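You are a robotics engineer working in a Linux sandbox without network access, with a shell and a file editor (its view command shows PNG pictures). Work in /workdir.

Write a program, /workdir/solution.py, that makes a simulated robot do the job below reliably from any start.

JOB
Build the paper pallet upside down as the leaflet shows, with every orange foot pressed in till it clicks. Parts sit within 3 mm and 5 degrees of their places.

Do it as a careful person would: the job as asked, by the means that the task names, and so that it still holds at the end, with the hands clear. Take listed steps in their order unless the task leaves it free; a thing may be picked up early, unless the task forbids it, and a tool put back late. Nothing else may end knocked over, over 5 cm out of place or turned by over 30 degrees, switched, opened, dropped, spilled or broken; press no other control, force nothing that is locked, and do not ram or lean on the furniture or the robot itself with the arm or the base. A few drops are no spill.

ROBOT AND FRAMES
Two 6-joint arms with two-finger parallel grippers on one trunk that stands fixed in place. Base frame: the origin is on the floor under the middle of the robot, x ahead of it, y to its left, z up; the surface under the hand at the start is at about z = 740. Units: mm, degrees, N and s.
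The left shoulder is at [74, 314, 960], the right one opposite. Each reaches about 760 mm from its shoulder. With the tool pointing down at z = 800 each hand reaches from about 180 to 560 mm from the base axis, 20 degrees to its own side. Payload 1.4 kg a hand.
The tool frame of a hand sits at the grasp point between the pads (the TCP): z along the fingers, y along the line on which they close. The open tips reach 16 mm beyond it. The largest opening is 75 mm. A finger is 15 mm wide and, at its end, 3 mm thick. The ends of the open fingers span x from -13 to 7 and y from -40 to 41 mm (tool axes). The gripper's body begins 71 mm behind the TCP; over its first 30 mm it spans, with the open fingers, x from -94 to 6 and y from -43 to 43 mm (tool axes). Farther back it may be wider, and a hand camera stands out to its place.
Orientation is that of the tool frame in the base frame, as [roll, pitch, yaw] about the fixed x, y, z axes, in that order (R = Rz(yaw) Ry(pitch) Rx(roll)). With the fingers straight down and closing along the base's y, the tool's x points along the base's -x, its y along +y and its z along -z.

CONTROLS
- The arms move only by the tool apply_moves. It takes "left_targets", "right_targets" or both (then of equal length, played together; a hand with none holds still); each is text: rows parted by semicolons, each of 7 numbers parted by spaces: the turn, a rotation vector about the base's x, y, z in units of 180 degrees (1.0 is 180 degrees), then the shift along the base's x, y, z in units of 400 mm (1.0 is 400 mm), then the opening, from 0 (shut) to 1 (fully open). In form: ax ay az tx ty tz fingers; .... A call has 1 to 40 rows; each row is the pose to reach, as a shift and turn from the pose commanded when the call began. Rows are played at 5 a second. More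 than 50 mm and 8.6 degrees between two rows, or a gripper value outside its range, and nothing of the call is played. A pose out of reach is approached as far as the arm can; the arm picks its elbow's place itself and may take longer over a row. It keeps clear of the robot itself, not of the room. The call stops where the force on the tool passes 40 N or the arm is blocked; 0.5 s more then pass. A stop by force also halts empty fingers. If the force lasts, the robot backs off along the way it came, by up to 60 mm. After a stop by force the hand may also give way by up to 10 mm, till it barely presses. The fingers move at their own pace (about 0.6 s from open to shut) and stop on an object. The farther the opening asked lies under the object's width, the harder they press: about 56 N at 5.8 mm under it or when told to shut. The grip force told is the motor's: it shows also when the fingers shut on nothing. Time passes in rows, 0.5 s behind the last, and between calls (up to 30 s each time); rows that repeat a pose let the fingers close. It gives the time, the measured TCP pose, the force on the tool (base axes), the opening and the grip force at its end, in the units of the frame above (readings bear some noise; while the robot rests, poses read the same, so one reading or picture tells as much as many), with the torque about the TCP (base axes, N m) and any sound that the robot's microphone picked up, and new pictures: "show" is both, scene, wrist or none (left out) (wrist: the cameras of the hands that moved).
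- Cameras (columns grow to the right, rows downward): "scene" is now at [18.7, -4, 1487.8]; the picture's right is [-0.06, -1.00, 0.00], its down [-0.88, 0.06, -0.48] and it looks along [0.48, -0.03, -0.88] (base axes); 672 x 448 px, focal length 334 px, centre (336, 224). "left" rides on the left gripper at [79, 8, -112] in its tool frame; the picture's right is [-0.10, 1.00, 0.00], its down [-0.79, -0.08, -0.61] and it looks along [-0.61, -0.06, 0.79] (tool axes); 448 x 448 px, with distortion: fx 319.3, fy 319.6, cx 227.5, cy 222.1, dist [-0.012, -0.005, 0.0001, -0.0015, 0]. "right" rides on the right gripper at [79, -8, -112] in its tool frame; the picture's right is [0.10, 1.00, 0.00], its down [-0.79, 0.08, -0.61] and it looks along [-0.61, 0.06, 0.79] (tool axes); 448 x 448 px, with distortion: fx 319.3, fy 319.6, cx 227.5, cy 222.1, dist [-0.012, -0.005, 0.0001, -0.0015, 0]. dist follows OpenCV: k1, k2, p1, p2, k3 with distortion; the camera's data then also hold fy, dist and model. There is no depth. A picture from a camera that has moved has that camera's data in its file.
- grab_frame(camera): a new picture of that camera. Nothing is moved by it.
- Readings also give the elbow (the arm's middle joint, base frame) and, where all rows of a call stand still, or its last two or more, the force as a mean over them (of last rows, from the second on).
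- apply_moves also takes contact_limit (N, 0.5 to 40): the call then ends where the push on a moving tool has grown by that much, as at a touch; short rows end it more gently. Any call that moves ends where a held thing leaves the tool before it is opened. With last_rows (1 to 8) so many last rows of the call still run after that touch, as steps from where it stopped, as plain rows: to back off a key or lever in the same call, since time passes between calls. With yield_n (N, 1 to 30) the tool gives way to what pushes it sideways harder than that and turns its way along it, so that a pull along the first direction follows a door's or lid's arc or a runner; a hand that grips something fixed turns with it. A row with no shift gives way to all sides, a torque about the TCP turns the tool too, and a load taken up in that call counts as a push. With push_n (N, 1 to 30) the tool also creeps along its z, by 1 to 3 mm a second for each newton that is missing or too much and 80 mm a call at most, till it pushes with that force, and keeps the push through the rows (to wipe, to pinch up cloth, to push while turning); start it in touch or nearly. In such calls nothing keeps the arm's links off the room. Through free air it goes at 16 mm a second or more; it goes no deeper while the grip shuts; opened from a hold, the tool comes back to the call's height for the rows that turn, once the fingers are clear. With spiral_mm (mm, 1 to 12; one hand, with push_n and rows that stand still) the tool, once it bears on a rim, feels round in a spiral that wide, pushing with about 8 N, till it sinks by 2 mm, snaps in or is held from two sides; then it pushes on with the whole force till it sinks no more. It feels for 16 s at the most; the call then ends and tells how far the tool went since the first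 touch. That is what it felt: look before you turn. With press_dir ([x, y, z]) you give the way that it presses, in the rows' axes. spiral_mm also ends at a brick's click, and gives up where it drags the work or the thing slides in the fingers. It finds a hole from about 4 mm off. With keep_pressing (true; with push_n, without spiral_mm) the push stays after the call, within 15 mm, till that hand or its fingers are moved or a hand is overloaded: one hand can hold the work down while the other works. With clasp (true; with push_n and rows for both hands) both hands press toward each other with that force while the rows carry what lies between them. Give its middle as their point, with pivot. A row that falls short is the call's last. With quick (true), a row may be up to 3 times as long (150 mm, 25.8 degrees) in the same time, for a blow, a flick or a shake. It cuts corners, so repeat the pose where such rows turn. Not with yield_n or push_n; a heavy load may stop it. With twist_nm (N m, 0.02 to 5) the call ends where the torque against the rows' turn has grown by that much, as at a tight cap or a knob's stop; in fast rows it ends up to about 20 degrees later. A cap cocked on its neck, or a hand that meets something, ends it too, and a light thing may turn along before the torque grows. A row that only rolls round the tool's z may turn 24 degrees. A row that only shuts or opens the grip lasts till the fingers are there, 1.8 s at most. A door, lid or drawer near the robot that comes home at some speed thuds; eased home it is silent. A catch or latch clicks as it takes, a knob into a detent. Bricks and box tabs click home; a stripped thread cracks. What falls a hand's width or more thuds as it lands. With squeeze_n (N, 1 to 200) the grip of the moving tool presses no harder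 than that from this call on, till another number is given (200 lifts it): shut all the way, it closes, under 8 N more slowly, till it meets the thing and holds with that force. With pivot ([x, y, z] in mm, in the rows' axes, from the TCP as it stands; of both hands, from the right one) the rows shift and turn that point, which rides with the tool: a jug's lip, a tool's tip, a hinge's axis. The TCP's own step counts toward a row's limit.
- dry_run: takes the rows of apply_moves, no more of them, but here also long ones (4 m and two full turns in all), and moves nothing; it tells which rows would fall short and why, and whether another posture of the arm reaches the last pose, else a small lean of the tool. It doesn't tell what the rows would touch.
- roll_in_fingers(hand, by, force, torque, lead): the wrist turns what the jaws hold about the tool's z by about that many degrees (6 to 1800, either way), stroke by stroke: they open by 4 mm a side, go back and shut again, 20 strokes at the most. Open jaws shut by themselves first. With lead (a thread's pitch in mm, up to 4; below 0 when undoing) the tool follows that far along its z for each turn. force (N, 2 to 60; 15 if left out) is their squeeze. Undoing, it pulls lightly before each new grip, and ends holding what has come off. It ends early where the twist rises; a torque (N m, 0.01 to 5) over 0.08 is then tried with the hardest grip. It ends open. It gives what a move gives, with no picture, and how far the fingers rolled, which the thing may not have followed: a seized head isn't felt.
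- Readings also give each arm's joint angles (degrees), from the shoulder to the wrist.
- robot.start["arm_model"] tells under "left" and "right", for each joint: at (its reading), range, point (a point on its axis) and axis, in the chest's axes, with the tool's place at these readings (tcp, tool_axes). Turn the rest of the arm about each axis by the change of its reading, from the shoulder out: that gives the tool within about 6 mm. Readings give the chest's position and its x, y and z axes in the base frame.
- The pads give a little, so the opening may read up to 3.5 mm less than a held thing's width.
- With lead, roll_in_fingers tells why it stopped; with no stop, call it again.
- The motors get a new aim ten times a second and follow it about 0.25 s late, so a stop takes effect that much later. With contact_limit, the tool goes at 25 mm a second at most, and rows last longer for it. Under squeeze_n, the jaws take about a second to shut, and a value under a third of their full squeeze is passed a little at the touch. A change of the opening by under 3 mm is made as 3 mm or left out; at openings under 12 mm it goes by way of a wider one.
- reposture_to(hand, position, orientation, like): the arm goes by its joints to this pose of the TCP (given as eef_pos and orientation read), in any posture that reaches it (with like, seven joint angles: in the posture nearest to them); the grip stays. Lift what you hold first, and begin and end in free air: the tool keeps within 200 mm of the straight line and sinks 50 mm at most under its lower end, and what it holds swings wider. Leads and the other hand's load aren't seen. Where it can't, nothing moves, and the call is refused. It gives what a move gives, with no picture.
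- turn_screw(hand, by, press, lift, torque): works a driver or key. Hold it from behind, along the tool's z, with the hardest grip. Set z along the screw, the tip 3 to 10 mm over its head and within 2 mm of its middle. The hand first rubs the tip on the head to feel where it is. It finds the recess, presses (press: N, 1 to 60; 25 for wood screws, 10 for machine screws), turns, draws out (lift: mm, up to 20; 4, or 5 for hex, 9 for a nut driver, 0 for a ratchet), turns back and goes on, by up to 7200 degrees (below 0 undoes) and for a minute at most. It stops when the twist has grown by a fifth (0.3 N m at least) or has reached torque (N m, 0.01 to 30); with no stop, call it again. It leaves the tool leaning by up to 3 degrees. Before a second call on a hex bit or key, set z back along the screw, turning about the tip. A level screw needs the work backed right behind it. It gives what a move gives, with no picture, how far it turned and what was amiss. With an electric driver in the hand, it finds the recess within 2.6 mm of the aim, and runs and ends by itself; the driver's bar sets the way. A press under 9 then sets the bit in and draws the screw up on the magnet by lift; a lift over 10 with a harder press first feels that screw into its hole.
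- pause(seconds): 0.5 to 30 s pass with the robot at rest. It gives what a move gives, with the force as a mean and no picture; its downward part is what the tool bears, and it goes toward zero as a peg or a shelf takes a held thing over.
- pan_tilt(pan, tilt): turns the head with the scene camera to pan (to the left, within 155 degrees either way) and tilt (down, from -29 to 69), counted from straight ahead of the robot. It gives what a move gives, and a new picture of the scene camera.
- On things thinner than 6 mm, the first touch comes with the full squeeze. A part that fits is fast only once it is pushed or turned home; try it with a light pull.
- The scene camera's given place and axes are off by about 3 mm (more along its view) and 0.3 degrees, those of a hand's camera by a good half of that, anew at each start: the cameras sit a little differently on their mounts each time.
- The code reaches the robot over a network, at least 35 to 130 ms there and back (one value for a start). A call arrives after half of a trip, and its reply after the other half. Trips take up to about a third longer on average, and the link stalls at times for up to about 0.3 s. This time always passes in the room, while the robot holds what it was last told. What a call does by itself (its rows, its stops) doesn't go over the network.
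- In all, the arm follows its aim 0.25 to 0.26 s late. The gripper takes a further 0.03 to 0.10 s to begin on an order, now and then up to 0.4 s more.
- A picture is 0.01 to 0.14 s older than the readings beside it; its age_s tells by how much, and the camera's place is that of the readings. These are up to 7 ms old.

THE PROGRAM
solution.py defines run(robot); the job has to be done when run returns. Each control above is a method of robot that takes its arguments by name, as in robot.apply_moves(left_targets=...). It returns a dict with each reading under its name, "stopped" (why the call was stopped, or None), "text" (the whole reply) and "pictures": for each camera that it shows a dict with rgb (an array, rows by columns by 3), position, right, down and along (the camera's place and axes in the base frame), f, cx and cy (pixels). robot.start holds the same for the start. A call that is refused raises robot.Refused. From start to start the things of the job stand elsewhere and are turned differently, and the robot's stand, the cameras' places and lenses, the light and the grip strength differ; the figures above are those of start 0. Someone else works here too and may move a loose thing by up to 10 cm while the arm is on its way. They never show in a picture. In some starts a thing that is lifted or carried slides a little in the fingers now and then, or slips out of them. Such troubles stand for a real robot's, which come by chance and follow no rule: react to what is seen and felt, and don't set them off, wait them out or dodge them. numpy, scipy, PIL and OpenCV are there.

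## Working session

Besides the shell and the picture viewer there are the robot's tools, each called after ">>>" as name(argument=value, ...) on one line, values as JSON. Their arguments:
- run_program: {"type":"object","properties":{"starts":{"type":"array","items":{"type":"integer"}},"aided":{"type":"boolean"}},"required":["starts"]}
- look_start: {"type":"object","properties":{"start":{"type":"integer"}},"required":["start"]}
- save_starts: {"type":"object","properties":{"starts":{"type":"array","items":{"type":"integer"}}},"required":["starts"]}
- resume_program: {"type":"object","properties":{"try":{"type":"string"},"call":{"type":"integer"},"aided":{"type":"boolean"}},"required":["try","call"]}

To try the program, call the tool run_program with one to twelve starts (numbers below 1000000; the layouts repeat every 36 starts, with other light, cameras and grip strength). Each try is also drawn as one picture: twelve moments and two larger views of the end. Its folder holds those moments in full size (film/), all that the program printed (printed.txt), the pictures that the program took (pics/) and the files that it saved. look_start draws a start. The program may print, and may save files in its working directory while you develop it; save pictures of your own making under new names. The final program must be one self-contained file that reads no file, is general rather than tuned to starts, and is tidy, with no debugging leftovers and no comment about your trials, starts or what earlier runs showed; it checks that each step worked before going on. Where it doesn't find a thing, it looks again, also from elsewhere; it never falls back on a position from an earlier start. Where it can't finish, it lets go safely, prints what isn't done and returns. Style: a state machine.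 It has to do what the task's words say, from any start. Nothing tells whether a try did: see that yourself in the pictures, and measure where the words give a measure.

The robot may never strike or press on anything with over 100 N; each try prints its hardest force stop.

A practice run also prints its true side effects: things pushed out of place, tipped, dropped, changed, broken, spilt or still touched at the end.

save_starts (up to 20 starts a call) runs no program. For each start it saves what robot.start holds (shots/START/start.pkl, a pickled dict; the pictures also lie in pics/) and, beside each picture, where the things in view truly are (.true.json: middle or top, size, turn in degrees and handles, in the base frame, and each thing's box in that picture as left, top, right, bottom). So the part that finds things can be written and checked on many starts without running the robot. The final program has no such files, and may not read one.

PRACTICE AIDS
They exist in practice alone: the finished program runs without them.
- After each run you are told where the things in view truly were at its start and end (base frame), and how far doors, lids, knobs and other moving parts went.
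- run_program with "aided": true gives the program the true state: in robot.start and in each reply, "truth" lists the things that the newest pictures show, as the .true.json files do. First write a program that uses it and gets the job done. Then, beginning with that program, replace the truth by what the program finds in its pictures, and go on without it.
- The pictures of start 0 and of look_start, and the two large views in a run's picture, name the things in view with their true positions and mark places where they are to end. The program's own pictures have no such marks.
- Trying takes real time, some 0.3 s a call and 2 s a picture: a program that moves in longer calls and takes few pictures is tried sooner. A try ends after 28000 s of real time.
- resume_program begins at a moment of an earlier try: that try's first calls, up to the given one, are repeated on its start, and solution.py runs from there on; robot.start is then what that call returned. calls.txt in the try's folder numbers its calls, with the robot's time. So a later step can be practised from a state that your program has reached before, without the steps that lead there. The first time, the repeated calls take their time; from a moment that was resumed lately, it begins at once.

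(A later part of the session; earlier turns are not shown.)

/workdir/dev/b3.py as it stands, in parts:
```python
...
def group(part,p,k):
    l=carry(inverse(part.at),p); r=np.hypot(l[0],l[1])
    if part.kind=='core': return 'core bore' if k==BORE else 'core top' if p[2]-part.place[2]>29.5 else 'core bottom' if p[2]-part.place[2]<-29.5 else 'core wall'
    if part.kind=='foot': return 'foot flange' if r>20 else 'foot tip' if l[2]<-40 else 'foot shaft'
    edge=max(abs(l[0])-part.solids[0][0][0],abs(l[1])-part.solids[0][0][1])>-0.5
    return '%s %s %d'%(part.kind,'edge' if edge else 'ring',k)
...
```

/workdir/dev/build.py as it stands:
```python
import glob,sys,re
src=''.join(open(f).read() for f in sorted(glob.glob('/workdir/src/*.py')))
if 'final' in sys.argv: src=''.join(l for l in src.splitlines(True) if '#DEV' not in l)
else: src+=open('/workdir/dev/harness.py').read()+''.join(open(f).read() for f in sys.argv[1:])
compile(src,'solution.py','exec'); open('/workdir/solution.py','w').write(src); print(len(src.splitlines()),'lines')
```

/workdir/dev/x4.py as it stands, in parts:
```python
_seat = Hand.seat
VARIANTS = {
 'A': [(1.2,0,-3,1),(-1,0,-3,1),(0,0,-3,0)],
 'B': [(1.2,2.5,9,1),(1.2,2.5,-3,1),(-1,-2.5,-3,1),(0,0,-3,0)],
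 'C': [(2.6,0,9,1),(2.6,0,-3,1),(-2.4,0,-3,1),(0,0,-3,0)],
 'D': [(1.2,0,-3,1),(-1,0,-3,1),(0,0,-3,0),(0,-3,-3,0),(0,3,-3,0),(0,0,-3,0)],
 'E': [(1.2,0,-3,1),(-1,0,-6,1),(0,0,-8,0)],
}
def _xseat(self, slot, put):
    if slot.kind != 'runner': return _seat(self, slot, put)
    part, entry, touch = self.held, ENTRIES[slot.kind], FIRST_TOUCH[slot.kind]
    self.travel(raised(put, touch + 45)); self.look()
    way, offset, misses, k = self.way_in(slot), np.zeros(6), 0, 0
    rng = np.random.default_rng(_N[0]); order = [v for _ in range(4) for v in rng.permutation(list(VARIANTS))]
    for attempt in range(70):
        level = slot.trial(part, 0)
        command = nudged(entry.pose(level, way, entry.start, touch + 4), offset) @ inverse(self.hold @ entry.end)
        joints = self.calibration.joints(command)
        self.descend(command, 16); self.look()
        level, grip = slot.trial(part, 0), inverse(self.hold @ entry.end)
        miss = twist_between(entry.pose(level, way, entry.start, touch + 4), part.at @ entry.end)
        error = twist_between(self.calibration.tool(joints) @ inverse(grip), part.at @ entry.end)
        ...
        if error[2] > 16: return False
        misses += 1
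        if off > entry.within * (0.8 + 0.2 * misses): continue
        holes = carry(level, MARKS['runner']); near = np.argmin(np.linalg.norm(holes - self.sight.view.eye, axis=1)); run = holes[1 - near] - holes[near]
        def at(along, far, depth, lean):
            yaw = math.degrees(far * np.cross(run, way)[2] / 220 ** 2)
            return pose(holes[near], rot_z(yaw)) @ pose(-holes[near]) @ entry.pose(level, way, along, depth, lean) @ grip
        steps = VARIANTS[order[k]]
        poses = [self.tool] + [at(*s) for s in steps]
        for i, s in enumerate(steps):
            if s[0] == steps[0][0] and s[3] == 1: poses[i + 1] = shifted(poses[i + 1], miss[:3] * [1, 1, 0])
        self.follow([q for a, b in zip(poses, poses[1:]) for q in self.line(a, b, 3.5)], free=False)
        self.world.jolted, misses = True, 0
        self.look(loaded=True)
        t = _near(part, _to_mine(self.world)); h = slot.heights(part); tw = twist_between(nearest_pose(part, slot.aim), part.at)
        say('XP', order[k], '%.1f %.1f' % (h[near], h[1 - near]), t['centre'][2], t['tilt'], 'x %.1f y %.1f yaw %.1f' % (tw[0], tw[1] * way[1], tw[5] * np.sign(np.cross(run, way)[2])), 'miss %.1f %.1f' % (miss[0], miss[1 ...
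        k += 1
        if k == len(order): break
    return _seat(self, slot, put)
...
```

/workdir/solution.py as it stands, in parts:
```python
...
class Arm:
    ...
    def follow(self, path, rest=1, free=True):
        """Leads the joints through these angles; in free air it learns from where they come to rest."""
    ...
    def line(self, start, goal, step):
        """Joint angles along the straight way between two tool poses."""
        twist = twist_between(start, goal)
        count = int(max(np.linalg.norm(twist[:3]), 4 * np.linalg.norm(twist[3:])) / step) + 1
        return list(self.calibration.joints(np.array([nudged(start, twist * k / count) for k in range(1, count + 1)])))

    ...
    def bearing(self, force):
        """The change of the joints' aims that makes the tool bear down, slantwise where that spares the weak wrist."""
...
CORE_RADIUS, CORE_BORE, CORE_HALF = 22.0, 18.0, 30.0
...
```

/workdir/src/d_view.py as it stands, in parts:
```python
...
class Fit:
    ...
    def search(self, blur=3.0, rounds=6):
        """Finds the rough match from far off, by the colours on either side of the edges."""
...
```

>>> run_program(starts=[212,215,216,121,124,188,208,122,178,150], aided=true)

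```text
start 212: the program ran to its end; ended at 1924 s after 1054 calls; force stops 0; side effects: none; picture: runs/050_start212/film.png
truly, at the start (base frame, mm): pallet deck middle [475.0, -30.0, 750.0], turned -90.0 degrees; pallet core middle [391.0, 225.0, 770.0], turned -132.0 degrees; pallet core middle [287.0, 126.0, 770.0], turned 178.0 degrees; pallet core middle [395.0, 472.0, 770.0], turned 50.0 degrees; pallet core middle [580.0, 354.0, 770.0], turned -2.0 degrees; pallet core middle [493.0, 500.0, 770.0], turned -158.0 degrees; pallet core middle [670.0, 342.0, 770.0], turned 165.0 degrees; pallet runner middle [513.0, -292.0, 748.0], turned -89.0 degrees; pallet runner middle [509.0, -417.0, 748.0], turned -87.0 degrees; pallet runner middle [576.0, -566.0, 748.0], turned -103.0 degrees; pallet foot middle [406.0, 362.0, 761.0], turned -164.0 degrees; pallet foot middle [658.0, 261.0, 761.0], turned 170.0 degrees; pallet foot middle [327.0, 323.0, 761.0], turned -141.0 degrees; pallet foot middle [686.0, 0.0, 761.0], turned 4.0 degrees; pallet foot middle [506.0, 233.0, 761.0], turned 9.0 degrees
truly, at the end (base frame, mm): pallet deck middle [479.0, -28.0, 750.0], turned -90.0 degrees; pallet core middle [368.0, 131.0, 780.0], turned -142.0 degrees; pallet core middle [371.0, -188.0, 780.0], turned 85.0 degrees; pallet core middle [370.0, -28.0, 780.0], turned -35.0 degrees; pallet core middle [589.0, -28.0, 780.0], turned -37.0 degrees; pallet core middle [588.0, 132.0, 780.0], turned 142.0 degrees; pallet core middle [590.0, -187.0, 780.0], turned 122.0 degrees; pallet runner middle [481.0, -188.0, 812.0], turned -90.0 degrees; pallet runner middle [480.0, -28.0, 812.0], turned -90.0 degrees; pallet runner middle [478.0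, 131.0, 812.0], turned -90.0 degrees; pallet foot middle [406.0, 362.0, 761.0], turned -164.0 degrees; pallet foot middle [658.0, 261.0, 761.0], turned 170.0 degrees; pallet foot middle [327.0, 323.0, 761.0], turned -141.0 degrees; pallet foot middle [355.0, -579.0, 761.0], turned -122.0 degrees; pallet foot middle [506.0, 233.0, 761.0], turned 9.0 degrees; pallet foot middle [601.0, 433.0, 761.0], turned -105.0 degrees
Trouble: a runner lies awkwardly in the fingers
Trouble: a runner is gone from before the fingers
Trouble: the right arm stopped: stopped in row 6 (right hand): the held thing left the tool; the commanded pose is now the measured one
Trouble: the right arm stopped: stopped in row 7 (right hand): the held thing left the tool; the commanded pose is now the measured one
Trouble: a runner does not go in
calls 1054 robot s 1923.7 real s 1587 cpu 87

start 215: the program ran to its end; ended at 1476 s after 782 calls; force stops 0; side effects: none; picture: runs/050_start215/film.png
truly, at the start (base frame, mm): pallet deck middle [475.0, 120.0, 750.0], turned -90.0 degrees; pallet core middle [331.0, 668.0, 770.0], turned -114.0 degrees; pallet core middle [313.0, 444.0, 770.0], turned -66.0 degrees; pallet core middle [334.0, 594.0, 770.0], turned 173.0 degrees; pallet core middle [577.0, 505.0, 770.0], turned 146.0 degrees; pallet core middle [290.0, 371.0, 770.0], turned -172.0 degrees; pallet core middle [388.0, 521.0, 770.0], turned -89.0 degrees; pallet runner middle [475.0, -142.0, 748.0], turned -90.0 degrees; pallet runner middle [498.0, -246.0, 748.0], turned 93.0 degrees; pallet runner middle [587.0, -405.0, 748.0], turned -93.0 degrees; pallet foot middle [633.0, 399.0, 761.0], turned -38.0 degrees; pallet foot middle [505.0, 428.0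, 761.0], turned -88.0 degrees; pallet foot middle [682.0, 303.0, 761.0], turned -60.0 degrees; pallet foot middle [448.0, 385.0, 761.0], turned -9.0 degrees; pallet foot middle [442.0, 690.0, 761.0], turned 100.0 degrees; pallet foot middle [569.0, 647.0, 761.0], turned -142.0 degrees
truly, at the end (base frame, mm): pallet deck middle [489.0, 123.0, 750.0], turned -92.0 degrees; pallet core middle [599.0, 120.0, 780.0], turned 162.0 degrees; pallet core middle [384.0, 286.0, 780.0], turned 90.0 degrees; pallet core middle [604.0, 280.0, 780.0], turned 110.0 degrees; pallet core middle [594.0, -41.0, 780.0], turned 107.0 degrees; pallet core middle [379.0, 127.0, 780.0], turned 160.0 degrees; pallet core middle [375.0, -33.0, 780.0], turned -152.0 degrees; pallet runner middle [494.0, 283.0, 812.0], turned -91.0 degrees; pallet runner middle [484.0, -37.0, 812.0], turned 88.0 degrees; pallet runner middle [489.0, 123.0, 812.0], turned -92.0 degrees; pallet foot middle [633.0, 399.0, 761.0], turned -38.0 degrees; pallet foot middle [501.0, 427.0, 761.0], turned -148.0 degrees; pallet foot middle [478.0, 584.0, 761.0], turned -42.0 degrees; pallet foot middle [448.0, 385.0, 761.0], turned -9.0 degrees; pallet foot middle [442.0, 690.0, 761.0], turned 100.0 degrees; pallet foot middle [569.0, 647.0, 761.0], turned -142.0 degrees
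Trouble: a runner does not go in
calls 782 robot s 1475.5 real s 1203 cpu 79

start 216: the program ran to its end; ended at 1097 s after 563 calls; force stops 0; side effects: none; picture: runs/050_start216/film.png
truly, at the start (base frame, mm): pallet deck middle [468.0, -40.0, 750.0], turned -93.0 degrees; pallet core middle [314.0, 221.0, 770.0], turned 81.0 degrees; pallet core middle [288.0, 304.0, 770.0], turned 159.0 degrees; pallet core middle [381.0, 387.0, 770.0], turned 161.0 degrees; pallet core middle [370.0, 297.0, 770.0], turned -54.0 degrees; pallet core middle [478.0, 524.0, 770.0], turned -45.0 degrees; pallet core middle [548.0, 345.0, 770.0], turned -180.0 degrees; pallet runner middle [432.0, -293.0, 748.0], turned -90.0 degrees; pallet runner middle [464.0, -391.0, 748.0], turned -89.0 degrees; pallet foot middle [514.0, 221.0, 781.0], turned -81.0 degrees; pallet foot middle [764.0, 262.0, 761.0], turned -40.0 degrees; pallet foot middle [448.0, 383.0, 761.0], turned 170.0 degrees; pallet foot middle [587.0, 256.0, 761.0], turned -177.0 degrees; pallet foot middle [764.0, 421.0, 761.0], turned 125.0 degrees; pallet foot middle [661.0, 462.0, 761.0], turned 138.0 degrees
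truly, at the end (base frame, mm): pallet deck middle [470.0, -38.0, 750.0], turned -93.0 degrees; pallet core middle [369.0, 127.0, 780.0], turned 65.0 degrees; pallet core middle [573.0, -204.0, 780.0], turned 125.0 degrees; pallet core middle [581.0, -43.0, 780.0], turned -179.0 degrees; pallet core middle [361.0, -33.0, 780.0], turned -66.0 degrees; pallet core middle [589.0, 116.0, 780.0], turned -113.0 degrees; pallet core middle [354.0, -193.0, 780.0], turned 156.0 degrees; pallet runner middle [464.0, -198.0, 812.0], turned -93.0 degrees; pallet runner middle [472.0, -38.0, 812.0], turned -93.0 degrees; pallet runner middle [479.0, 121.0, 812.0], turned 87.0 degrees; pallet foot middle [514.0, 221.0, 781.0], turned -81.0 degrees; pallet foot middle [764.0, 262.0, 761.0], turned -40.0 degrees; pallet foot middle [448.0, 383.0, 761.0], turned 170.0 degrees; pallet foot middle [587.0, 256.0, 761.0], turned -177.0 degrees; pallet foot middle [764.0, 421.0, 761.0], turned 125.0 degrees; pallet foot middle [661.0, 462.0, 761.0], turned 138.0 degrees
calls 563 robot s 1096.6 real s 865 cpu 53

start 121: the program ran to its end; ended at 1176 s after 631 calls; force stops 0; side effects: none; picture: runs/050_start121/film.png
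truly, at the start (base frame, mm): pallet deck middle [475.0, -30.0, 750.0], turned -90.0 degrees; pallet core middle [397.0, 411.0, 770.0], turned -84.0 degrees; pallet core middle [755.0, 394.0, 770.0], turned -30.0 degrees; pallet core middle [282.0, 151.0, 770.0], turned -4.0 degrees; pallet core middle [343.0, 221.0, 770.0], turned 71.0 degrees; pallet core middle [396.0, 322.0, 770.0], turned -137.0 degrees; pallet core middle [655.0, 517.0, 770.0], turned -82.0 degrees; pallet runner middle [493.0, -299.0, 748.0], turned -90.0 degrees; pallet runner middle [457.0, -401.0, 748.0], turned -89.0 degrees; pallet foot middle [499.0, 225.0, 761.0], turned -38.0 degrees; pallet foot middle [511.0, 411.0, 761.0], turned 55.0 degrees; pallet foot middle [467.0, 473.0, 761.0], turned -111.0 degrees; pallet foot middle [691.0, 218.0, 761.0], turned -8.0 degrees; pallet foot middle [671.0, 308.0, 761.0], turned 102.0 degrees; pallet foot middle [550.0, 345.0, 761.0], turned 68.0 degrees
truly, at the end (base frame, mm): pallet deck middle [480.0, -28.0, 750.0], turned -90.0 degrees; pallet core middle [591.0, 132.0, 780.0], turned -87.0 degrees; pallet core middle [589.0, -188.0, 780.0], turned -75.0 degrees; pallet core middle [369.0, -187.0, 780.0], turned -80.0 degrees; pallet core middle [372.0, 133.0, 780.0], turned 51.0 degrees; pallet core middle [370.0, -26.0, 780.0], turned -155.0 degrees; pallet core middle [590.0, -28.0, 780.0], turned -124.0 degrees; pallet runner middle [481.0, -27.0, 812.0], turned -90.0 degrees; pallet runner middle [479.0, -188.0, 812.0], turned -90.0 degrees; pallet runner middle [482.0, 132.0, 812.0], turned 90.0 degrees; pallet foot middle [499.0, 225.0, 761.0], turned -38.0 degrees; pallet foot middle [511.0, 411.0, 761.0], turned 55.0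 degrees; pallet foot middle [467.0, 473.0, 761.0], turned -111.0 degrees; pallet foot middle [364.0, 512.0, 761.0], turned -63.0 degrees; pallet foot middle [671.0, 308.0, 761.0], turned 102.0 degrees; pallet foot middle [550.0, 345.0, 761.0], turned 68.0 degrees
calls 631 robot s 1175.5 real s 925 cpu 65

start 124: the program ran to its end; ended at 1258 s after 777 calls; force stops 0; side effects: none; picture: runs/050_start124/film.png
truly, at the start (base frame, mm): pallet deck middle [491.0, 19.0, 750.0], turned -84.0 degrees; pallet core middle [355.0, 293.0, 770.0], turned 102.0 degrees; pallet core middle [543.0, 387.0, 770.0], turned 87.0 degrees; pallet core middle [366.0, 409.0, 770.0], turned -22.0 degrees; pallet core middle [284.0, 452.0, 770.0], turned 79.0 degrees; pallet core middle [270.0, 232.0, 770.0], turned -63.0 degrees; pallet core middle [280.0, 374.0, 770.0], turned -87.0 degrees; pallet runner middle [425.0, -242.0, 748.0], turned -90.0 degrees; pallet runner middle [425.0, -323.0, 748.0], turned -87.0 degrees; pallet runner middle [539.0, -425.0, 748.0], turned -95.0 degrees; pallet foot middle [450.0, 309.0, 761.0], turned 113.0 degrees; pallet foot middle [437.0, 420.0, 781.0], turned -84.0 degrees; pallet foot middle [730.0, 336.0, 761.0], turned -92.0 degrees; pallet foot middle [449.0, 532.0, 761.0], turned 69.0 degrees; pallet foot middle [624.0, 330.0, 761.0], turned -140.0 degrees
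truly, at the end (base frame, mm): pallet deck middle [492.0, 20.0, 750.0], turned -84.0 degrees; pallet core middle [383.0, 9.0, 780.0], turned 87.0 degrees; pallet core middle [585.0, 191.0, 780.0], turned 71.0 degrees; pallet core middle [399.0, -151.0, 780.0], turned -78.0 degrees; pallet core middle [366.0, 168.0, 780.0], turned -148.0 degrees; pallet core middle [618.0, -127.0, 780.0], turned -118.0 degrees; pallet core middle [602.0, 31.0, 780.0], turned 168.0 degrees; pallet runner middle [493.0, 19.0, 812.0], turned -84.0 degrees; pallet runner middle [509.0, -139.0, 812.0], turned -84.0 degrees; pallet runner middle [476.0, 180.0, 812.0], turned -84.0 degrees; pallet foot middle [550.0, 485.0, 761.0], turned -124.0 degrees; pallet foot middle [450.0, 309.0, 761.0], turned 113.0 degrees; pallet foot middle [437.0, 420.0, 781.0], turned -84.0 degrees; pallet foot middle [730.0, 336.0, 761.0], turned -92.0 degrees; pallet foot middle [449.0, 532.0, 761.0], turned 69.0 degrees; pallet foot middle [624.0, 330.0, 761.0], turned -140.0 degrees
calls 777 robot s 1257.5 real s 1060 cpu 90

start 188: the program ran to its end; ended at 1814 s after 947 calls; force stops 0; side effects: none; picture: runs/050_start188/film.png
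truly, at the start (base frame, mm): pallet deck middle [525.0, -30.0, 750.0], turned -90.0 degrees; pallet core middle [336.0, 51.0, 770.0], turned -86.0 degrees; pallet core middle [375.0, 307.0, 770.0], turned 69.0 degrees; pallet core middle [420.0, 474.0, 770.0], turned 155.0 degrees; pallet core middle [704.0, 220.0, 770.0], turned -68.0 degrees; pallet core middle [352.0, 464.0, 770.0], turned -177.0 degrees; pallet core middle [486.0, 234.0, 770.0], turned -28.0 degrees; pallet runner middle [485.0, -293.0, 748.0], turned -93.0 degrees; pallet runner middle [535.0, -388.0, 748.0], turned -85.0 degrees; pallet foot middle [463.0, 391.0, 761.0], turned 101.0 degrees; pallet foot middle [569.0, 370.0, 761.0], turned 26.0 degrees; pallet foot middle [572.0, 238.0, 761.0], turned 136.0 degrees; pallet foot middle [731.0, 102.0, 761.0], turned 179.0 degrees; pallet foot middle [707.0, 313.0, 761.0], turned -20.0 degrees; pallet foot middle [721.0, 434.0, 761.0], turned 65.0 degrees
truly, at the end (base frame, mm): pallet deck middle [496.0, -35.0, 750.0], turned -93.0 degrees; pallet core middle [380.0, -190.0, 780.0], turned 65.0 degrees; pallet core middle [607.0, -41.0, 780.0], turned 76.0 degrees; pallet core middle [387.0, -30.0, 780.0], turned 79.0 degrees; pallet core middle [614.0, 120.0, 780.0], turned -89.0 degrees; pallet core middle [394.0, 130.0, 780.0], turned 149.0 degrees; pallet core middle [600.0, -200.0, 780.0], turned -56.0 degrees; pallet runner middle [491.0, -195.0, 812.0], turned -92.0 degrees; pallet runner middle [505.0, 125.0, 812.0], turned -93.0 degrees; pallet runner middle [497.0, -35.0, 812.0], turned 87.0 degrees; pallet foot middle [463.0, 391.0, 761.0], turned 101.0 degrees; pallet foot middle [569.0, 370.0, 761.0], turned 26.0 degrees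; pallet foot middle [397.0, 229.0, 761.0], turned 61.0 degrees; pallet foot middle [505.0, 514.0, 760.0], turned 43.0 degrees; pallet foot middle [707.0, 313.0, 761.0], turned -20.0 degrees; pallet foot middle [721.0, 434.0, 761.0], turned 65.0 degrees
Trouble: a runner does not go in
calls 947 robot s 1813.4 real s 1423 cpu 111

start 208: the program ran to its end; ended at 1850 s after 1005 calls; force stops 0; side effects: none; picture: runs/050_start208/film.png
truly, at the start (base frame, mm): pallet deck middle [475.0, 20.0, 750.0], turned -90.0 degrees; pallet core middle [317.0, 267.0, 770.0], turned -82.0 degrees; pallet core middle [660.0, 369.0, 770.0], turned 130.0 degrees; pallet core middle [433.0, 530.0, 770.0], turned 72.0 degrees; pallet core middle [463.0, 273.0, 770.0], turned -49.0 degrees; pallet core middle [513.0, 563.0, 770.0], turned -66.0 degrees; pallet core middle [388.0, 316.0, 770.0], turned 106.0 degrees; pallet runner middle [459.0, -248.0, 748.0], turned -90.0 degrees; pallet runner middle [569.0, -342.0, 748.0], turned -84.0 degrees; pallet foot middle [684.0, 204.0, 761.0], turned -105.0 degrees; pallet foot middle [454.0, 420.0, 761.0], turned 100.0 degrees; pallet foot middle [311.0, 456.0, 761.0], turned -146.0 degrees; pallet foot middle [555.0, 291.0, 761.0], turned 92.0 degrees; pallet foot middle [604.0, 572.0, 761.0], turned 160.0 degrees; pallet foot middle [568.0, 422.0, 761.0], turned -27.0 degrees
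truly, at the end (base frame, mm): pallet deck middle [482.0, 27.0, 750.0], turned -91.0 degrees; pallet core middle [376.0, 190.0, 780.0], turned 63.0 degrees; pallet core middle [589.0, -135.0, 780.0], turned 78.0 degrees; pallet core middle [370.0, -131.0, 780.0], turned 10.0 degrees; pallet core middle [596.0, 185.0, 780.0], turned -21.0 degrees; pallet core middle [593.0, 25.0, 780.0], turned -126.0 degrees; pallet core middle [373.0, 30.0, 780.0], turned 81.0 degrees; pallet runner middle [483.0, 28.0, 812.0], turned -91.0 degrees; pallet runner middle [487.0, 187.0, 812.0], turned -91.0 degrees; pallet runner middle [479.0, -133.0, 812.0], turned -91.0 degrees; pallet foot middle [346.0, 567.0, 761.0], turned -125.0 degrees; pallet foot middle [454.0, 420.0, 761.0], turned 100.0 degrees; pallet foot middle [311.0, 456.0, 761.0], turned -146.0 degrees; pallet foot middle [555.0, 291.0, 761.0], turned 92.0 degrees; pallet foot middle [604.0, 572.0, 761.0], turned 160.0 degrees; pallet foot middle [568.0, 422.0, 761.0], turned -27.0 degrees
Trouble: a runner does not go in
Trouble: a runner does not go in
calls 1005 robot s 1850.1 real s 1577 cpu 83

start 122: the program ran to its end; ended at 1464 s after 798 calls; force stops 0; side effects: none; picture: runs/050_start122/film.png
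truly, at the start (base frame, mm): pallet deck middle [475.0, -80.0, 750.0], turned -90.0 degrees; pallet core middle [270.0, 61.0, 770.0], turned -72.0 degrees; pallet core middle [443.0, 335.0, 770.0], turned -83.0 degrees; pallet core middle [298.0, 368.0, 770.0], turned 91.0 degrees; pallet core middle [468.0, 184.0, 770.0], turned 170.0 degrees; pallet core middle [369.0, 329.0, 770.0], turned 19.0 degrees; pallet core middle [545.0, 236.0, 770.0], turned -91.0 degrees; pallet runner middle [451.0, -353.0, 748.0], turned -90.0 degrees; pallet runner middle [558.0, -588.0, 748.0], turned -61.0 degrees; pallet runner middle [561.0, -443.0, 748.0], turned 90.0 degrees; pallet foot middle [361.0, 195.0, 761.0], turned -115.0 degrees; pallet foot middle [484.0, 479.0, 761.0], turned -106.0 degrees; pallet foot middle [530.0, 319.0, 761.0], turned 133.0 degrees; pallet foot middle [670.0, 200.0, 761.0], turned -118.0 degrees; pallet foot middle [682.0, 297.0, 761.0], turned 15.0 degrees; pallet foot middle [761.0, 372.0, 761.0], turned -10.0 degrees
truly, at the end (base frame, mm): pallet deck middle [480.0, -79.0, 750.0], turned -90.0 degrees; pallet core middle [372.0, -240.0, 780.0], turned -130.0 degrees; pallet core middle [370.0, -80.0, 780.0], turned -142.0 degrees; pallet core middle [370.0, 80.0, 780.0], turned 46.0 degrees; pallet core middle [590.0, 82.0, 780.0], turned 131.0 degrees; pallet core middle [592.0, -239.0, 780.0], turned -142.0 degrees; pallet core middle [590.0, -79.0, 780.0], turned -155.0 degrees; pallet runner middle [480.0, -80.0, 812.0], turned -90.0 degrees; pallet runner middle [482.0, -239.0, 812.0], turned -90.0 degrees; pallet runner middle [481.0, 81.0, 812.0], turned 90.0 degrees; pallet foot middle [361.0, 195.0, 761.0], turned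 -115.0 degrees; pallet foot middle [484.0, 479.0, 761.0], turned -106.0 degrees; pallet foot middle [530.0, 319.0, 761.0], turned 133.0 degrees; pallet foot middle [670.0, 200.0, 761.0], turned -118.0 degrees; pallet foot middle [682.0, 297.0, 761.0], turned 15.0 degrees; pallet foot middle [761.0, 372.0, 761.0], turned -10.0 degrees
Trouble: a runner does not go in
Trouble: the fingers missed a runner
calls 798 robot s 1463.8 real s 1201 cpu 71

start 178: the program ran to its end; ended at 1403 s after 750 calls; force stops 0; side effects: none; picture: runs/050_start178/film.png
truly, at the start (base frame, mm): pallet deck middle [406.0, 16.0, 750.0], turned -90.0 degrees; pallet core middle [619.0, 458.0, 770.0], turned -172.0 degrees; pallet core middle [250.0, 379.0, 770.0], turned 95.0 degrees; pallet core middle [434.0, 551.0, 770.0], turned 16.0 degrees; pallet core middle [393.0, 300.0, 770.0], turned -71.0 degrees; pallet core middle [290.0, 534.0, 770.0], turned -175.0 degrees; pallet core middle [487.0, 265.0, 770.0], turned -48.0 degrees; pallet runner middle [419.0, -244.0, 748.0], turned -94.0 degrees; pallet runner middle [447.0, -332.0, 748.0], turned -91.0 degrees; pallet runner middle [491.0, -447.0, 748.0], turned -91.0 degrees; pallet foot middle [622.0, 27.0, 761.0], turned -131.0 degrees; pallet foot middle [351.0, 428.0, 761.0], turned 86.0 degrees; pallet foot middle [455.0, 451.0, 781.0], turned -100.0 degrees; pallet foot middle [618.0, 250.0, 761.0], turned 179.0 degrees; pallet foot middle [736.0, 411.0, 761.0], turned -175.0 degrees; pallet foot middle [562.0, 342.0, 761.0], turned -75.0 degrees
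truly, at the end (base frame, mm): pallet deck middle [410.0, 19.0, 750.0], turned -91.0 degrees; pallet core middle [517.0, -143.0, 780.0], turned 168.0 degrees; pallet core middle [303.0, 181.0, 780.0], turned 79.0 degrees; pallet core middle [297.0, -139.0, 780.0], turned -93.0 degrees; pallet core middle [523.0, 177.0, 780.0], turned -106.0 degrees; pallet core middle [301.0, 21.0, 780.0], turned 94.0 degrees; pallet core middle [521.0, 17.0, 780.0], turned -50.0 degrees; pallet runner middle [407.0, -141.0, 812.0], turned -91.0 degrees; pallet runner middle [412.0, 20.0, 812.0], turned -91.0 degrees; pallet runner middle [414.0, 179.0, 812.0], turned -91.0 degrees; pallet foot middle [622.0, 27.0, 761.0], turned -131.0 degrees; pallet foot middle [351.0, 428.0, 761.0], turned 86.0 degrees; pallet foot middle [455.0, 451.0, 781.0], turned -100.0 degrees; pallet foot middle [618.0, 250.0, 761.0], turned 179.0 degrees; pallet foot middle [736.0, 411.0, 761.0], turned -175.0 degrees; pallet foot middle [562.0, 342.0, 761.0], turned -75.0 degrees
Trouble: a runner does not go in
calls 750 robot s 1402.6 real s 1172 cpu 72

start 150: the program ran to its end; ended at 1512 s after 838 calls; force stops 0; side effects: none; picture: runs/050_start150/film.png
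truly, at the start (base frame, mm): pallet deck middle [395.0, -41.0, 750.0], turned -88.0 degrees; pallet core middle [275.0, 246.0, 770.0], turned -22.0 degrees; pallet core middle [332.0, 405.0, 770.0], turned -172.0 degrees; pallet core middle [342.0, 514.0, 770.0], turned 121.0 degrees; pallet core middle [594.0, 46.0, 770.0], turned 95.0 degrees; pallet core middle [446.0, 451.0, 770.0], turned -96.0 degrees; pallet core middle [542.0, 434.0, 770.0], turned 37.0 degrees; pallet runner middle [413.0, -300.0, 748.0], turned -89.0 degrees; pallet runner middle [450.0, -422.0, 748.0], turned -90.0 degrees; pallet runner middle [384.0, -558.0, 748.0], turned 102.0 degrees; pallet foot middle [369.0, 208.0, 761.0], turned -103.0 degrees; pallet foot middle [508.0, 307.0, 761.0], turned -144.0 degrees; pallet foot middle [411.0, 313.0, 761.0], turned -89.0 degrees; pallet foot middle [256.0, 364.0, 761.0], turned 21.0 degrees; pallet foot middle [604.0, 260.0, 761.0], turned 134.0 degrees; pallet foot middle [638.0, 387.0, 761.0], turned -58.0 degrees
truly, at the end (base frame, mm): pallet deck middle [404.0, -34.0, 750.0], turned -89.0 degrees; pallet core middle [291.0, 124.0, 780.0], turned 63.0 degrees; pallet core middle [294.0, -36.0, 780.0], turned 106.0 degrees; pallet core middle [511.0, 128.0, 780.0], turned 46.0 degrees; pallet core middle [518.0, -192.0, 780.0], turned 68.0 degrees; pallet core middle [298.0, -196.0, 780.0], turned -176.0 degrees; pallet core middle [514.0, -31.0, 780.0], turned -17.0 degrees; pallet runner middle [405.0, -34.0, 812.0], turned -89.0 degrees; pallet runner middle [408.0, -194.0, 812.0], turned -89.0 degrees; pallet runner middle [401.0, 126.0, 812.0], turned 91.0 degrees; pallet foot middle [369.0, 208.0, 761.0], turned -103.0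 degrees; pallet foot middle [508.0, 307.0, 761.0], turned -144.0 degrees; pallet foot middle [411.0, 313.0, 761.0], turned -89.0 degrees; pallet foot middle [256.0, 364.0, 761.0], turned 21.0 degrees; pallet foot middle [604.0, 260.0, 761.0], turned 134.0 degrees; pallet foot middle [638.0, 387.0, 761.0], turned -58.0 degrees
Trouble: a runner does not go in
calls 838 robot s 1511.5 real s 1283 cpu 79
```

```bash
cd /workdir; cat > dev/xp.py <<'E'
import sys,re,glob,numpy as np,collections
R=collections.defaultdict(list); per=[]
for d in sorted(glob.glob('runs/%s_*'%sys.argv[1])):
    for l in open(d+'/log.txt'):
        m=re.search(r'^(\d+) PLAN runner (\w+) .*-> \[(.*?)\] slot (a\S+ l\S+)',l)
        if m:
            g=np.array(m.group(3).split(),float); cur=[d[14:]+' '+m.group(1)+' r%d '%np.hypot(g[0]-74,g[1]-(314 if m.group(2)=='left' else -314))+m.group(4),[]]; per.append(cur)
        if ' XP ' in l:
            t=l.split(); row=[float(t[i]) for i in (3,4,5,6,8,10,12,14,15)]; R[t[2]].append(row); cur[1].append((t[2],row))
for v in sorted(R):
    a=np.array(R[v]); print(v,len(a),'in(z<=813) %.2f'%np.mean(a[:,2]<=813),'814 %.2f'%np.mean(a[:,2]==814),'815-6 %.2f'%np.mean((a[:,2]>814)&(a[:,2]<817)),'acc %.2f'%np.mean(a[:,:2].max(1)<2.5),'mean',a.mean(0).round(1))
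for name,rows in per:
    if len(rows)>4:
        a=np.array([r for _,r in rows]); print(name,len(a),' '.join(v+':'+''.join(str(int(min(r[2]-812,9))) for w,r in rows if w==v) for v in sorted(R)),'h',a[:,:2].mean(0).round(1),'xyyaw',a[:,4:7].mean(0).round(1))
E
python dev/xp.py 050
```

```text
A 156 in(z<=813) 0.44 814 0.17 815-6 0.28 acc 0.51 mean [ 1.400e+00  2.800e+00  8.142e+02  2.000e+00  9.000e-01  2.000e-01
  0.000e+00  0.000e+00 -1.000e-01]
B 156 in(z<=813) 0.44 814 0.15 815-6 0.22 acc 0.49 mean [ 1.700e+00  3.200e+00  8.145e+02  2.000e+00  1.000e+00  2.000e-01
  0.000e+00 -0.000e+00  0.000e+00]
C 156 in(z<=813) 0.45 814 0.13 815-6 0.28 acc 0.52 mean [ 1.600e+00  3.000e+00  8.143e+02  2.000e+00  9.000e-01  1.000e-01
  0.000e+00 -0.000e+00 -1.000e-01]
D 156 in(z<=813) 0.53 814 0.18 815-6 0.17 acc 0.58 mean [  1.5   2.6 813.9   2.    0.9  -0.    0.   -0.   -0. ]
E 156 in(z<=813) 0.64 814 0.14 815-6 0.15 acc 0.70 mean [ 6.000e-01  2.100e+00  8.135e+02  2.000e+00  1.000e+00  1.000e-01
 -0.000e+00  0.000e+00 -0.000e+00]
121 162 r604 a-30 l-36 20 A:4563 B:2266 C:0466 D:4455 E:0544 h [4.2 4.9] xyyaw [ 0.6 -0.4 -0.3]
121 325 r502 a-45 l-18 20 A:1311 B:1124 C:4121 D:1211 E:1111 h [-0.4  1.9] xyyaw [2.3 0.6 0.5]
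121 488 r428 a-45 l-18 20 A:1266 B:5667 C:1282 D:0667 E:1116 h [3.6 4.7] xyyaw [ 0.3 -0.   0.2]
122 156 r562 a-30 l-36 20 A:0105 B:5153 C:0014 D:0002 E:4603 h [2.6 3. ] xyyaw [-0.4  0.1  0. ]
122 315 r465 a-45 l-18 20 A:1133 B:1323 C:4135 D:1133 E:1112 h [0.9 2.8] xyyaw [1.3 0.4 0.1]
122 504 r465 a-60 l-9 20 A:2121 B:2010 C:2211 D:1010 E:1001 h [-0.6 -0.4] xyyaw [1.1 0.2 0.1]
122 667 r407 a-90 l-36 20 A:0210 B:0022 C:0102 D:1223 E:2002 h [0.1 2.5] xyyaw [0.9 0.6 0.1]
124 146 r635 a-15 l-45 20 A:0000 B:0000 C:0010 D:0003 E:0000 h [1.  2.1] xyyaw [ 3.  -0.5  0.2]
124 481 r535 a-45 l-18 20 A:2544 B:2244 C:2234 D:0222 E:1121 h [1.7 2.4] xyyaw [0.4 0.9 0.1]
124 640 r469 a-45 l-18 20 A:1010 B:1100 C:0100 D:1010 E:0000 h [0.1 1.4] xyyaw [ 0.6 -0.7 -0.4]
150 152 r535 a-45 l-18 20 A:1332 B:1165 C:1114 D:1112 E:0113 h [0.7 1.7] xyyaw [0.5 0.3 0.1]
150 361 r539 a-30 l-36 20 A:4446 B:4341 C:4714 D:0252 E:2000 h [3.1 4.3] xyyaw [-0.9 -0.7 -0.2]
150 542 r433 a-45 l-18 20 A:1313 B:1110 C:4310 D:4330 E:0100 h [0.3 2.4] xyyaw [1.3 0.  0.2]
150 683 r354 a-45 l-18 20 A:2222 B:1222 C:3222 D:2222 E:0222 h [2.2 2. ] xyyaw [-0.6  1.8  0.2]
178 142 r596 a-15 l-45 20 A:0430 B:4220 C:1040 D:0160 E:1044 h [1.4 3.2] xyyaw [ 1.  -0.8 -0.2]
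178 297 r475 a-45 l-18 20 A:5422 B:3452 C:5653 D:4422 E:3442 h [2.9 3.7] xyyaw [-0.5 -0.1 -0.3]
178 440 r380 a-45 l-18 20 A:1011 B:1140 C:0241 D:0112 E:0224 h [-0.   2.4] xyyaw [ 1.6 -0.9 -0.5]
178 603 r380 a-60 l0 20 A:1211 B:1106 C:1111 D:1110 E:1010 h [-0.6 -0.7] xyyaw [0.6 1.5 0.1]
188 243 r606 a-30 l-36 20 A:0224 B:3153 C:5441 D:1065 E:0005 h [2.6 3.6] xyyaw [ 1.  -0.6 -0.3]
188 420 r506 a-45 l-18 20 A:1111 B:1111 C:0413 D:0112 E:0111 h [-0.1  1.3] xyyaw [1.6 0.4 0.1]
188 615 r507 a-30 l-36 20 A:3445 B:3436 C:4503 D:0435 E:3333 h [2.1 5.5] xyyaw [ 1.2 -1.  -0.2]
188 806 r432 a-45 l-18 20 A:1626 B:6761 C:6321 D:1361 E:1111 h [2.5 4. ] xyyaw [ 0.4 -0.2 -0. ]
208 162 r640 a90 l27 20 A:5136 B:5648 C:5246 D:2635 E:5568 h [4.1 8.6] xyyaw [2.4 0.1 0.1]
208 379 r649 a-90 l-45 20 A:3234 B:2354 C:0444 D:0345 E:1334 h [3.4 7. ] xyyaw [ 3.3 -2.  -0.2]
208 546 r535 a-45 l-18 20 A:1411 B:1101 C:3110 D:1111 E:0111 h [-0.2  1.5] xyyaw [2.2 0.7 0.3]
208 675 r446 a-45 l-18 20 A:1333 B:2323 C:2333 D:1223 E:0124 h [1.9 2.2] xyyaw [-0.   0.7  0.1]
208 844 r448 a-60 l0 20 A:4344 B:5344 C:4534 D:5313 E:2020 h [1.7 2.1] xyyaw [1.  0.5 0.2]
212 162 r597 a-30 l-36 20 A:2221 B:4201 C:1101 D:0000 E:0001 h [0.1 1.8] xyyaw [ 0.1  0.1 -0.1]
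212 344 r599 a-75 l-27 20 A:0011 B:0311 C:6631 D:7000 E:0011 h [-0.   2.3] xyyaw [ 1.9 -0.3  0.2]
212 519 r492 a-60 l-9 20 A:3100 B:3050 C:3000 D:0100 E:0001 h [-0.5 -0.3] xyyaw [2.3 0.2 0.2]
212 672 r418 a-45 l-18 20 A:1263 B:1677 C:1139 D:1162 E:0463 h [2.8 4.7] xyyaw [ 0.6 -0.3 -0. ]
212 885 r420 a-45 l-18 20 A:1233 B:2255 C:2235 D:2221 E:1221 h [2.  3.2] xyyaw [-0.3  1.   0.1]
215 190 r406 a-30 l-36 20 A:0406 B:0015 C:0205 D:0046 E:0000 h [1.8 2.4] xyyaw [1.2 0.6 0.2]
215 361 r424 a-60 l0 20 A:1101 B:1010 C:1111 D:1000 E:0000 h [-0.5  0.5] xyyaw [0.4 1.2 0. ]
215 482 r603 a-30 l-36 20 A:4533 B:5443 C:4554 D:5333 E:5443 h [3.4 4.9] xyyaw [ 1.3 -0.4 -0.2]
215 649 r497 a-45 l-18 20 A:1332 B:0123 C:3132 D:1232 E:0122 h [1.  2.3] xyyaw [1.  0.9 0.1]
216 144 r588 a-30 l-36 20 A:0501 B:3000 C:5004 D:0040 E:0000 h [0.3 1.9] xyyaw [ 0.3 -0.5 -0.1]
216 281 r477 a-45 l-18 20 A:1112 B:1112 C:1112 D:1111 E:1012 h [-0.4  1. ] xyyaw [1.9 0.9 0.3]
216 422 r401 a-45 l-18 20 A:1222 B:1611 C:1112 D:3112 E:0222 h [1.8 2.1] xyyaw [ 0.1 -0.3 -0. ]
```

```bash
cd /workdir; python - <<'E'
s=open('dev/x4.py').read()
a=s.index('VARIANTS = {'); b=s.index('def _xseat')
s=s[:a]+'''VARIANTS = {
 'E': [(1.2,0,-3,1,0),(-1,0,-6,1,0),(0,0,-8,0,0)],
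 'F': [(1.2,0,-3,1,0),(-1,0,-6,1,0),(0,0,-10,0,0),(0,-3,-10,0,0),(0,3,-10,0,0),(0,0,-10,0,0)],
 'H': [(1.2,0,3,1,0),(1.2,0,2,1,1),(-1,0,2,1,1),(0,0,0,0,2)],
 'I': [(1.2,0,3,1,0),(1.2,0,2,1,1),(-1,0,2,1,1),(0,0,0,0,2),(0,-3,0,0,2),(0,3,0,0,2),(0,0,0,0,2.5)],
 'G': [(1.2,0,0,1,0),(1.2,0,0,1,.7),(-1,0,-1,1,1),(0,0,-4,-.25,1.5),(0,0,-4,0,2.5)],
}
'''+s[b:]
s=s.replace("poses = [self.tool] + [at(*s) for s in steps]","poses = [self.tool] + [at(*s[:4]) for s in steps]; forces = [0] + [s[4] for s in steps]; unit_force = self.bearing(1.0)")
s=s.replace("self.follow([q for a, b in zip(poses, poses[1:]) for q in self.line(a, b, 3.5)], free=False)","""path = []
        for a, b, f, g in zip(poses, poses[1:], forces, forces[1:]):
            qs = self.line(a, b, 3.5); qs += qs[-1:] * (2 * (g != f and len(qs) < 3))
            path += [q + unit_force * (f + (g - f) * (i + 1) / len(qs)) for i, q in enumerate(qs)]
        self.follow(path, free=False)""")
s=s.replace("for _ in range(4) for v","for _ in range(3) for v")
s=s.replace("    return _seat(self, slot, put)\nHand","    slot.done = True\n    return _seat(self, slot, put)\nHand").replace("if slot.kind != 'runner': return","if slot.kind != 'runner' or hasattr(slot, 'done'): return")
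s=s.replace("def at(along, far, depth, lean):","def at(along, far, depth, lean):\n            depth += 2 * CORE_RADIUS * math.sin(math.radians(max(-lean, 0) * entry.lean))")
open('dev/x4.py','w').write(s)
E
sed -i 's/^import sys,re,glob,numpy as np,collections/import sys,re,glob,numpy as np,collections; np.set_printoptions(suppress=True,linewidth=200)/' dev/xp.py
python dev/build.py dev/x4.py; python - <<'E'
import re
s=open('/workdir/solution.py').read(); compile(s,'x','exec'); print(s[s.index('def _xseat'):][1500:3000])
E
```

```text
2596 lines
th.radians(max(-lean, 0) * entry.lean))
            yaw = math.degrees(far * np.cross(run, way)[2] / 220 ** 2)
            return pose(holes[near], rot_z(yaw)) @ pose(-holes[near]) @ entry.pose(level, way, along, depth, lean) @ grip
        steps = VARIANTS[order[k]]
        poses = [self.tool] + [at(*s[:4]) for s in steps]; forces = [0] + [s[4] for s in steps]; unit_force = self.bearing(1.0)
        for i, s in enumerate(steps):
            if s[0] == steps[0][0] and s[3] == 1: poses[i + 1] = shifted(poses[i + 1], miss[:3] * [1, 1, 0])
        path = []
        for a, b, f, g in zip(poses, poses[1:], forces, forces[1:]):
            qs = self.line(a, b, 3.5); qs += qs[-1:] * (2 * (g != f and len(qs) < 3))
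            path += [q + unit_force * (f + (g - f) * (i + 1) / len(qs)) for i, q in enumerate(qs)]
        self.follow(path, free=False)
        self.world.jolted, misses = True, 0
        self.look(loaded=True)
        t = _near(part, _to_mine(self.world)); h = slot.heights(part); tw = twist_between(nearest_pose(part, slot.aim), part.at)
        say('XP', order[k], '%.1f %.1f' % (h[near], h[1 - near]), t['centre'][2], t['tilt'], 'x %.1f y %.1f yaw %.1f' % (tw[0], tw[1] * way[1], tw[5] * np.sign(np.cross(run, way)[2])), 'miss %.1f %.1f' % (miss[0], miss[1] * way[1]))
        k += 1
        if k == len(order): break
    slot.done = True
    return _seat(self, slot, put)
Hand.seat = _xseat
_plan = Job.plan
def plan(self):
    if all(s.part for s in self.world.slots if s.kind 
```

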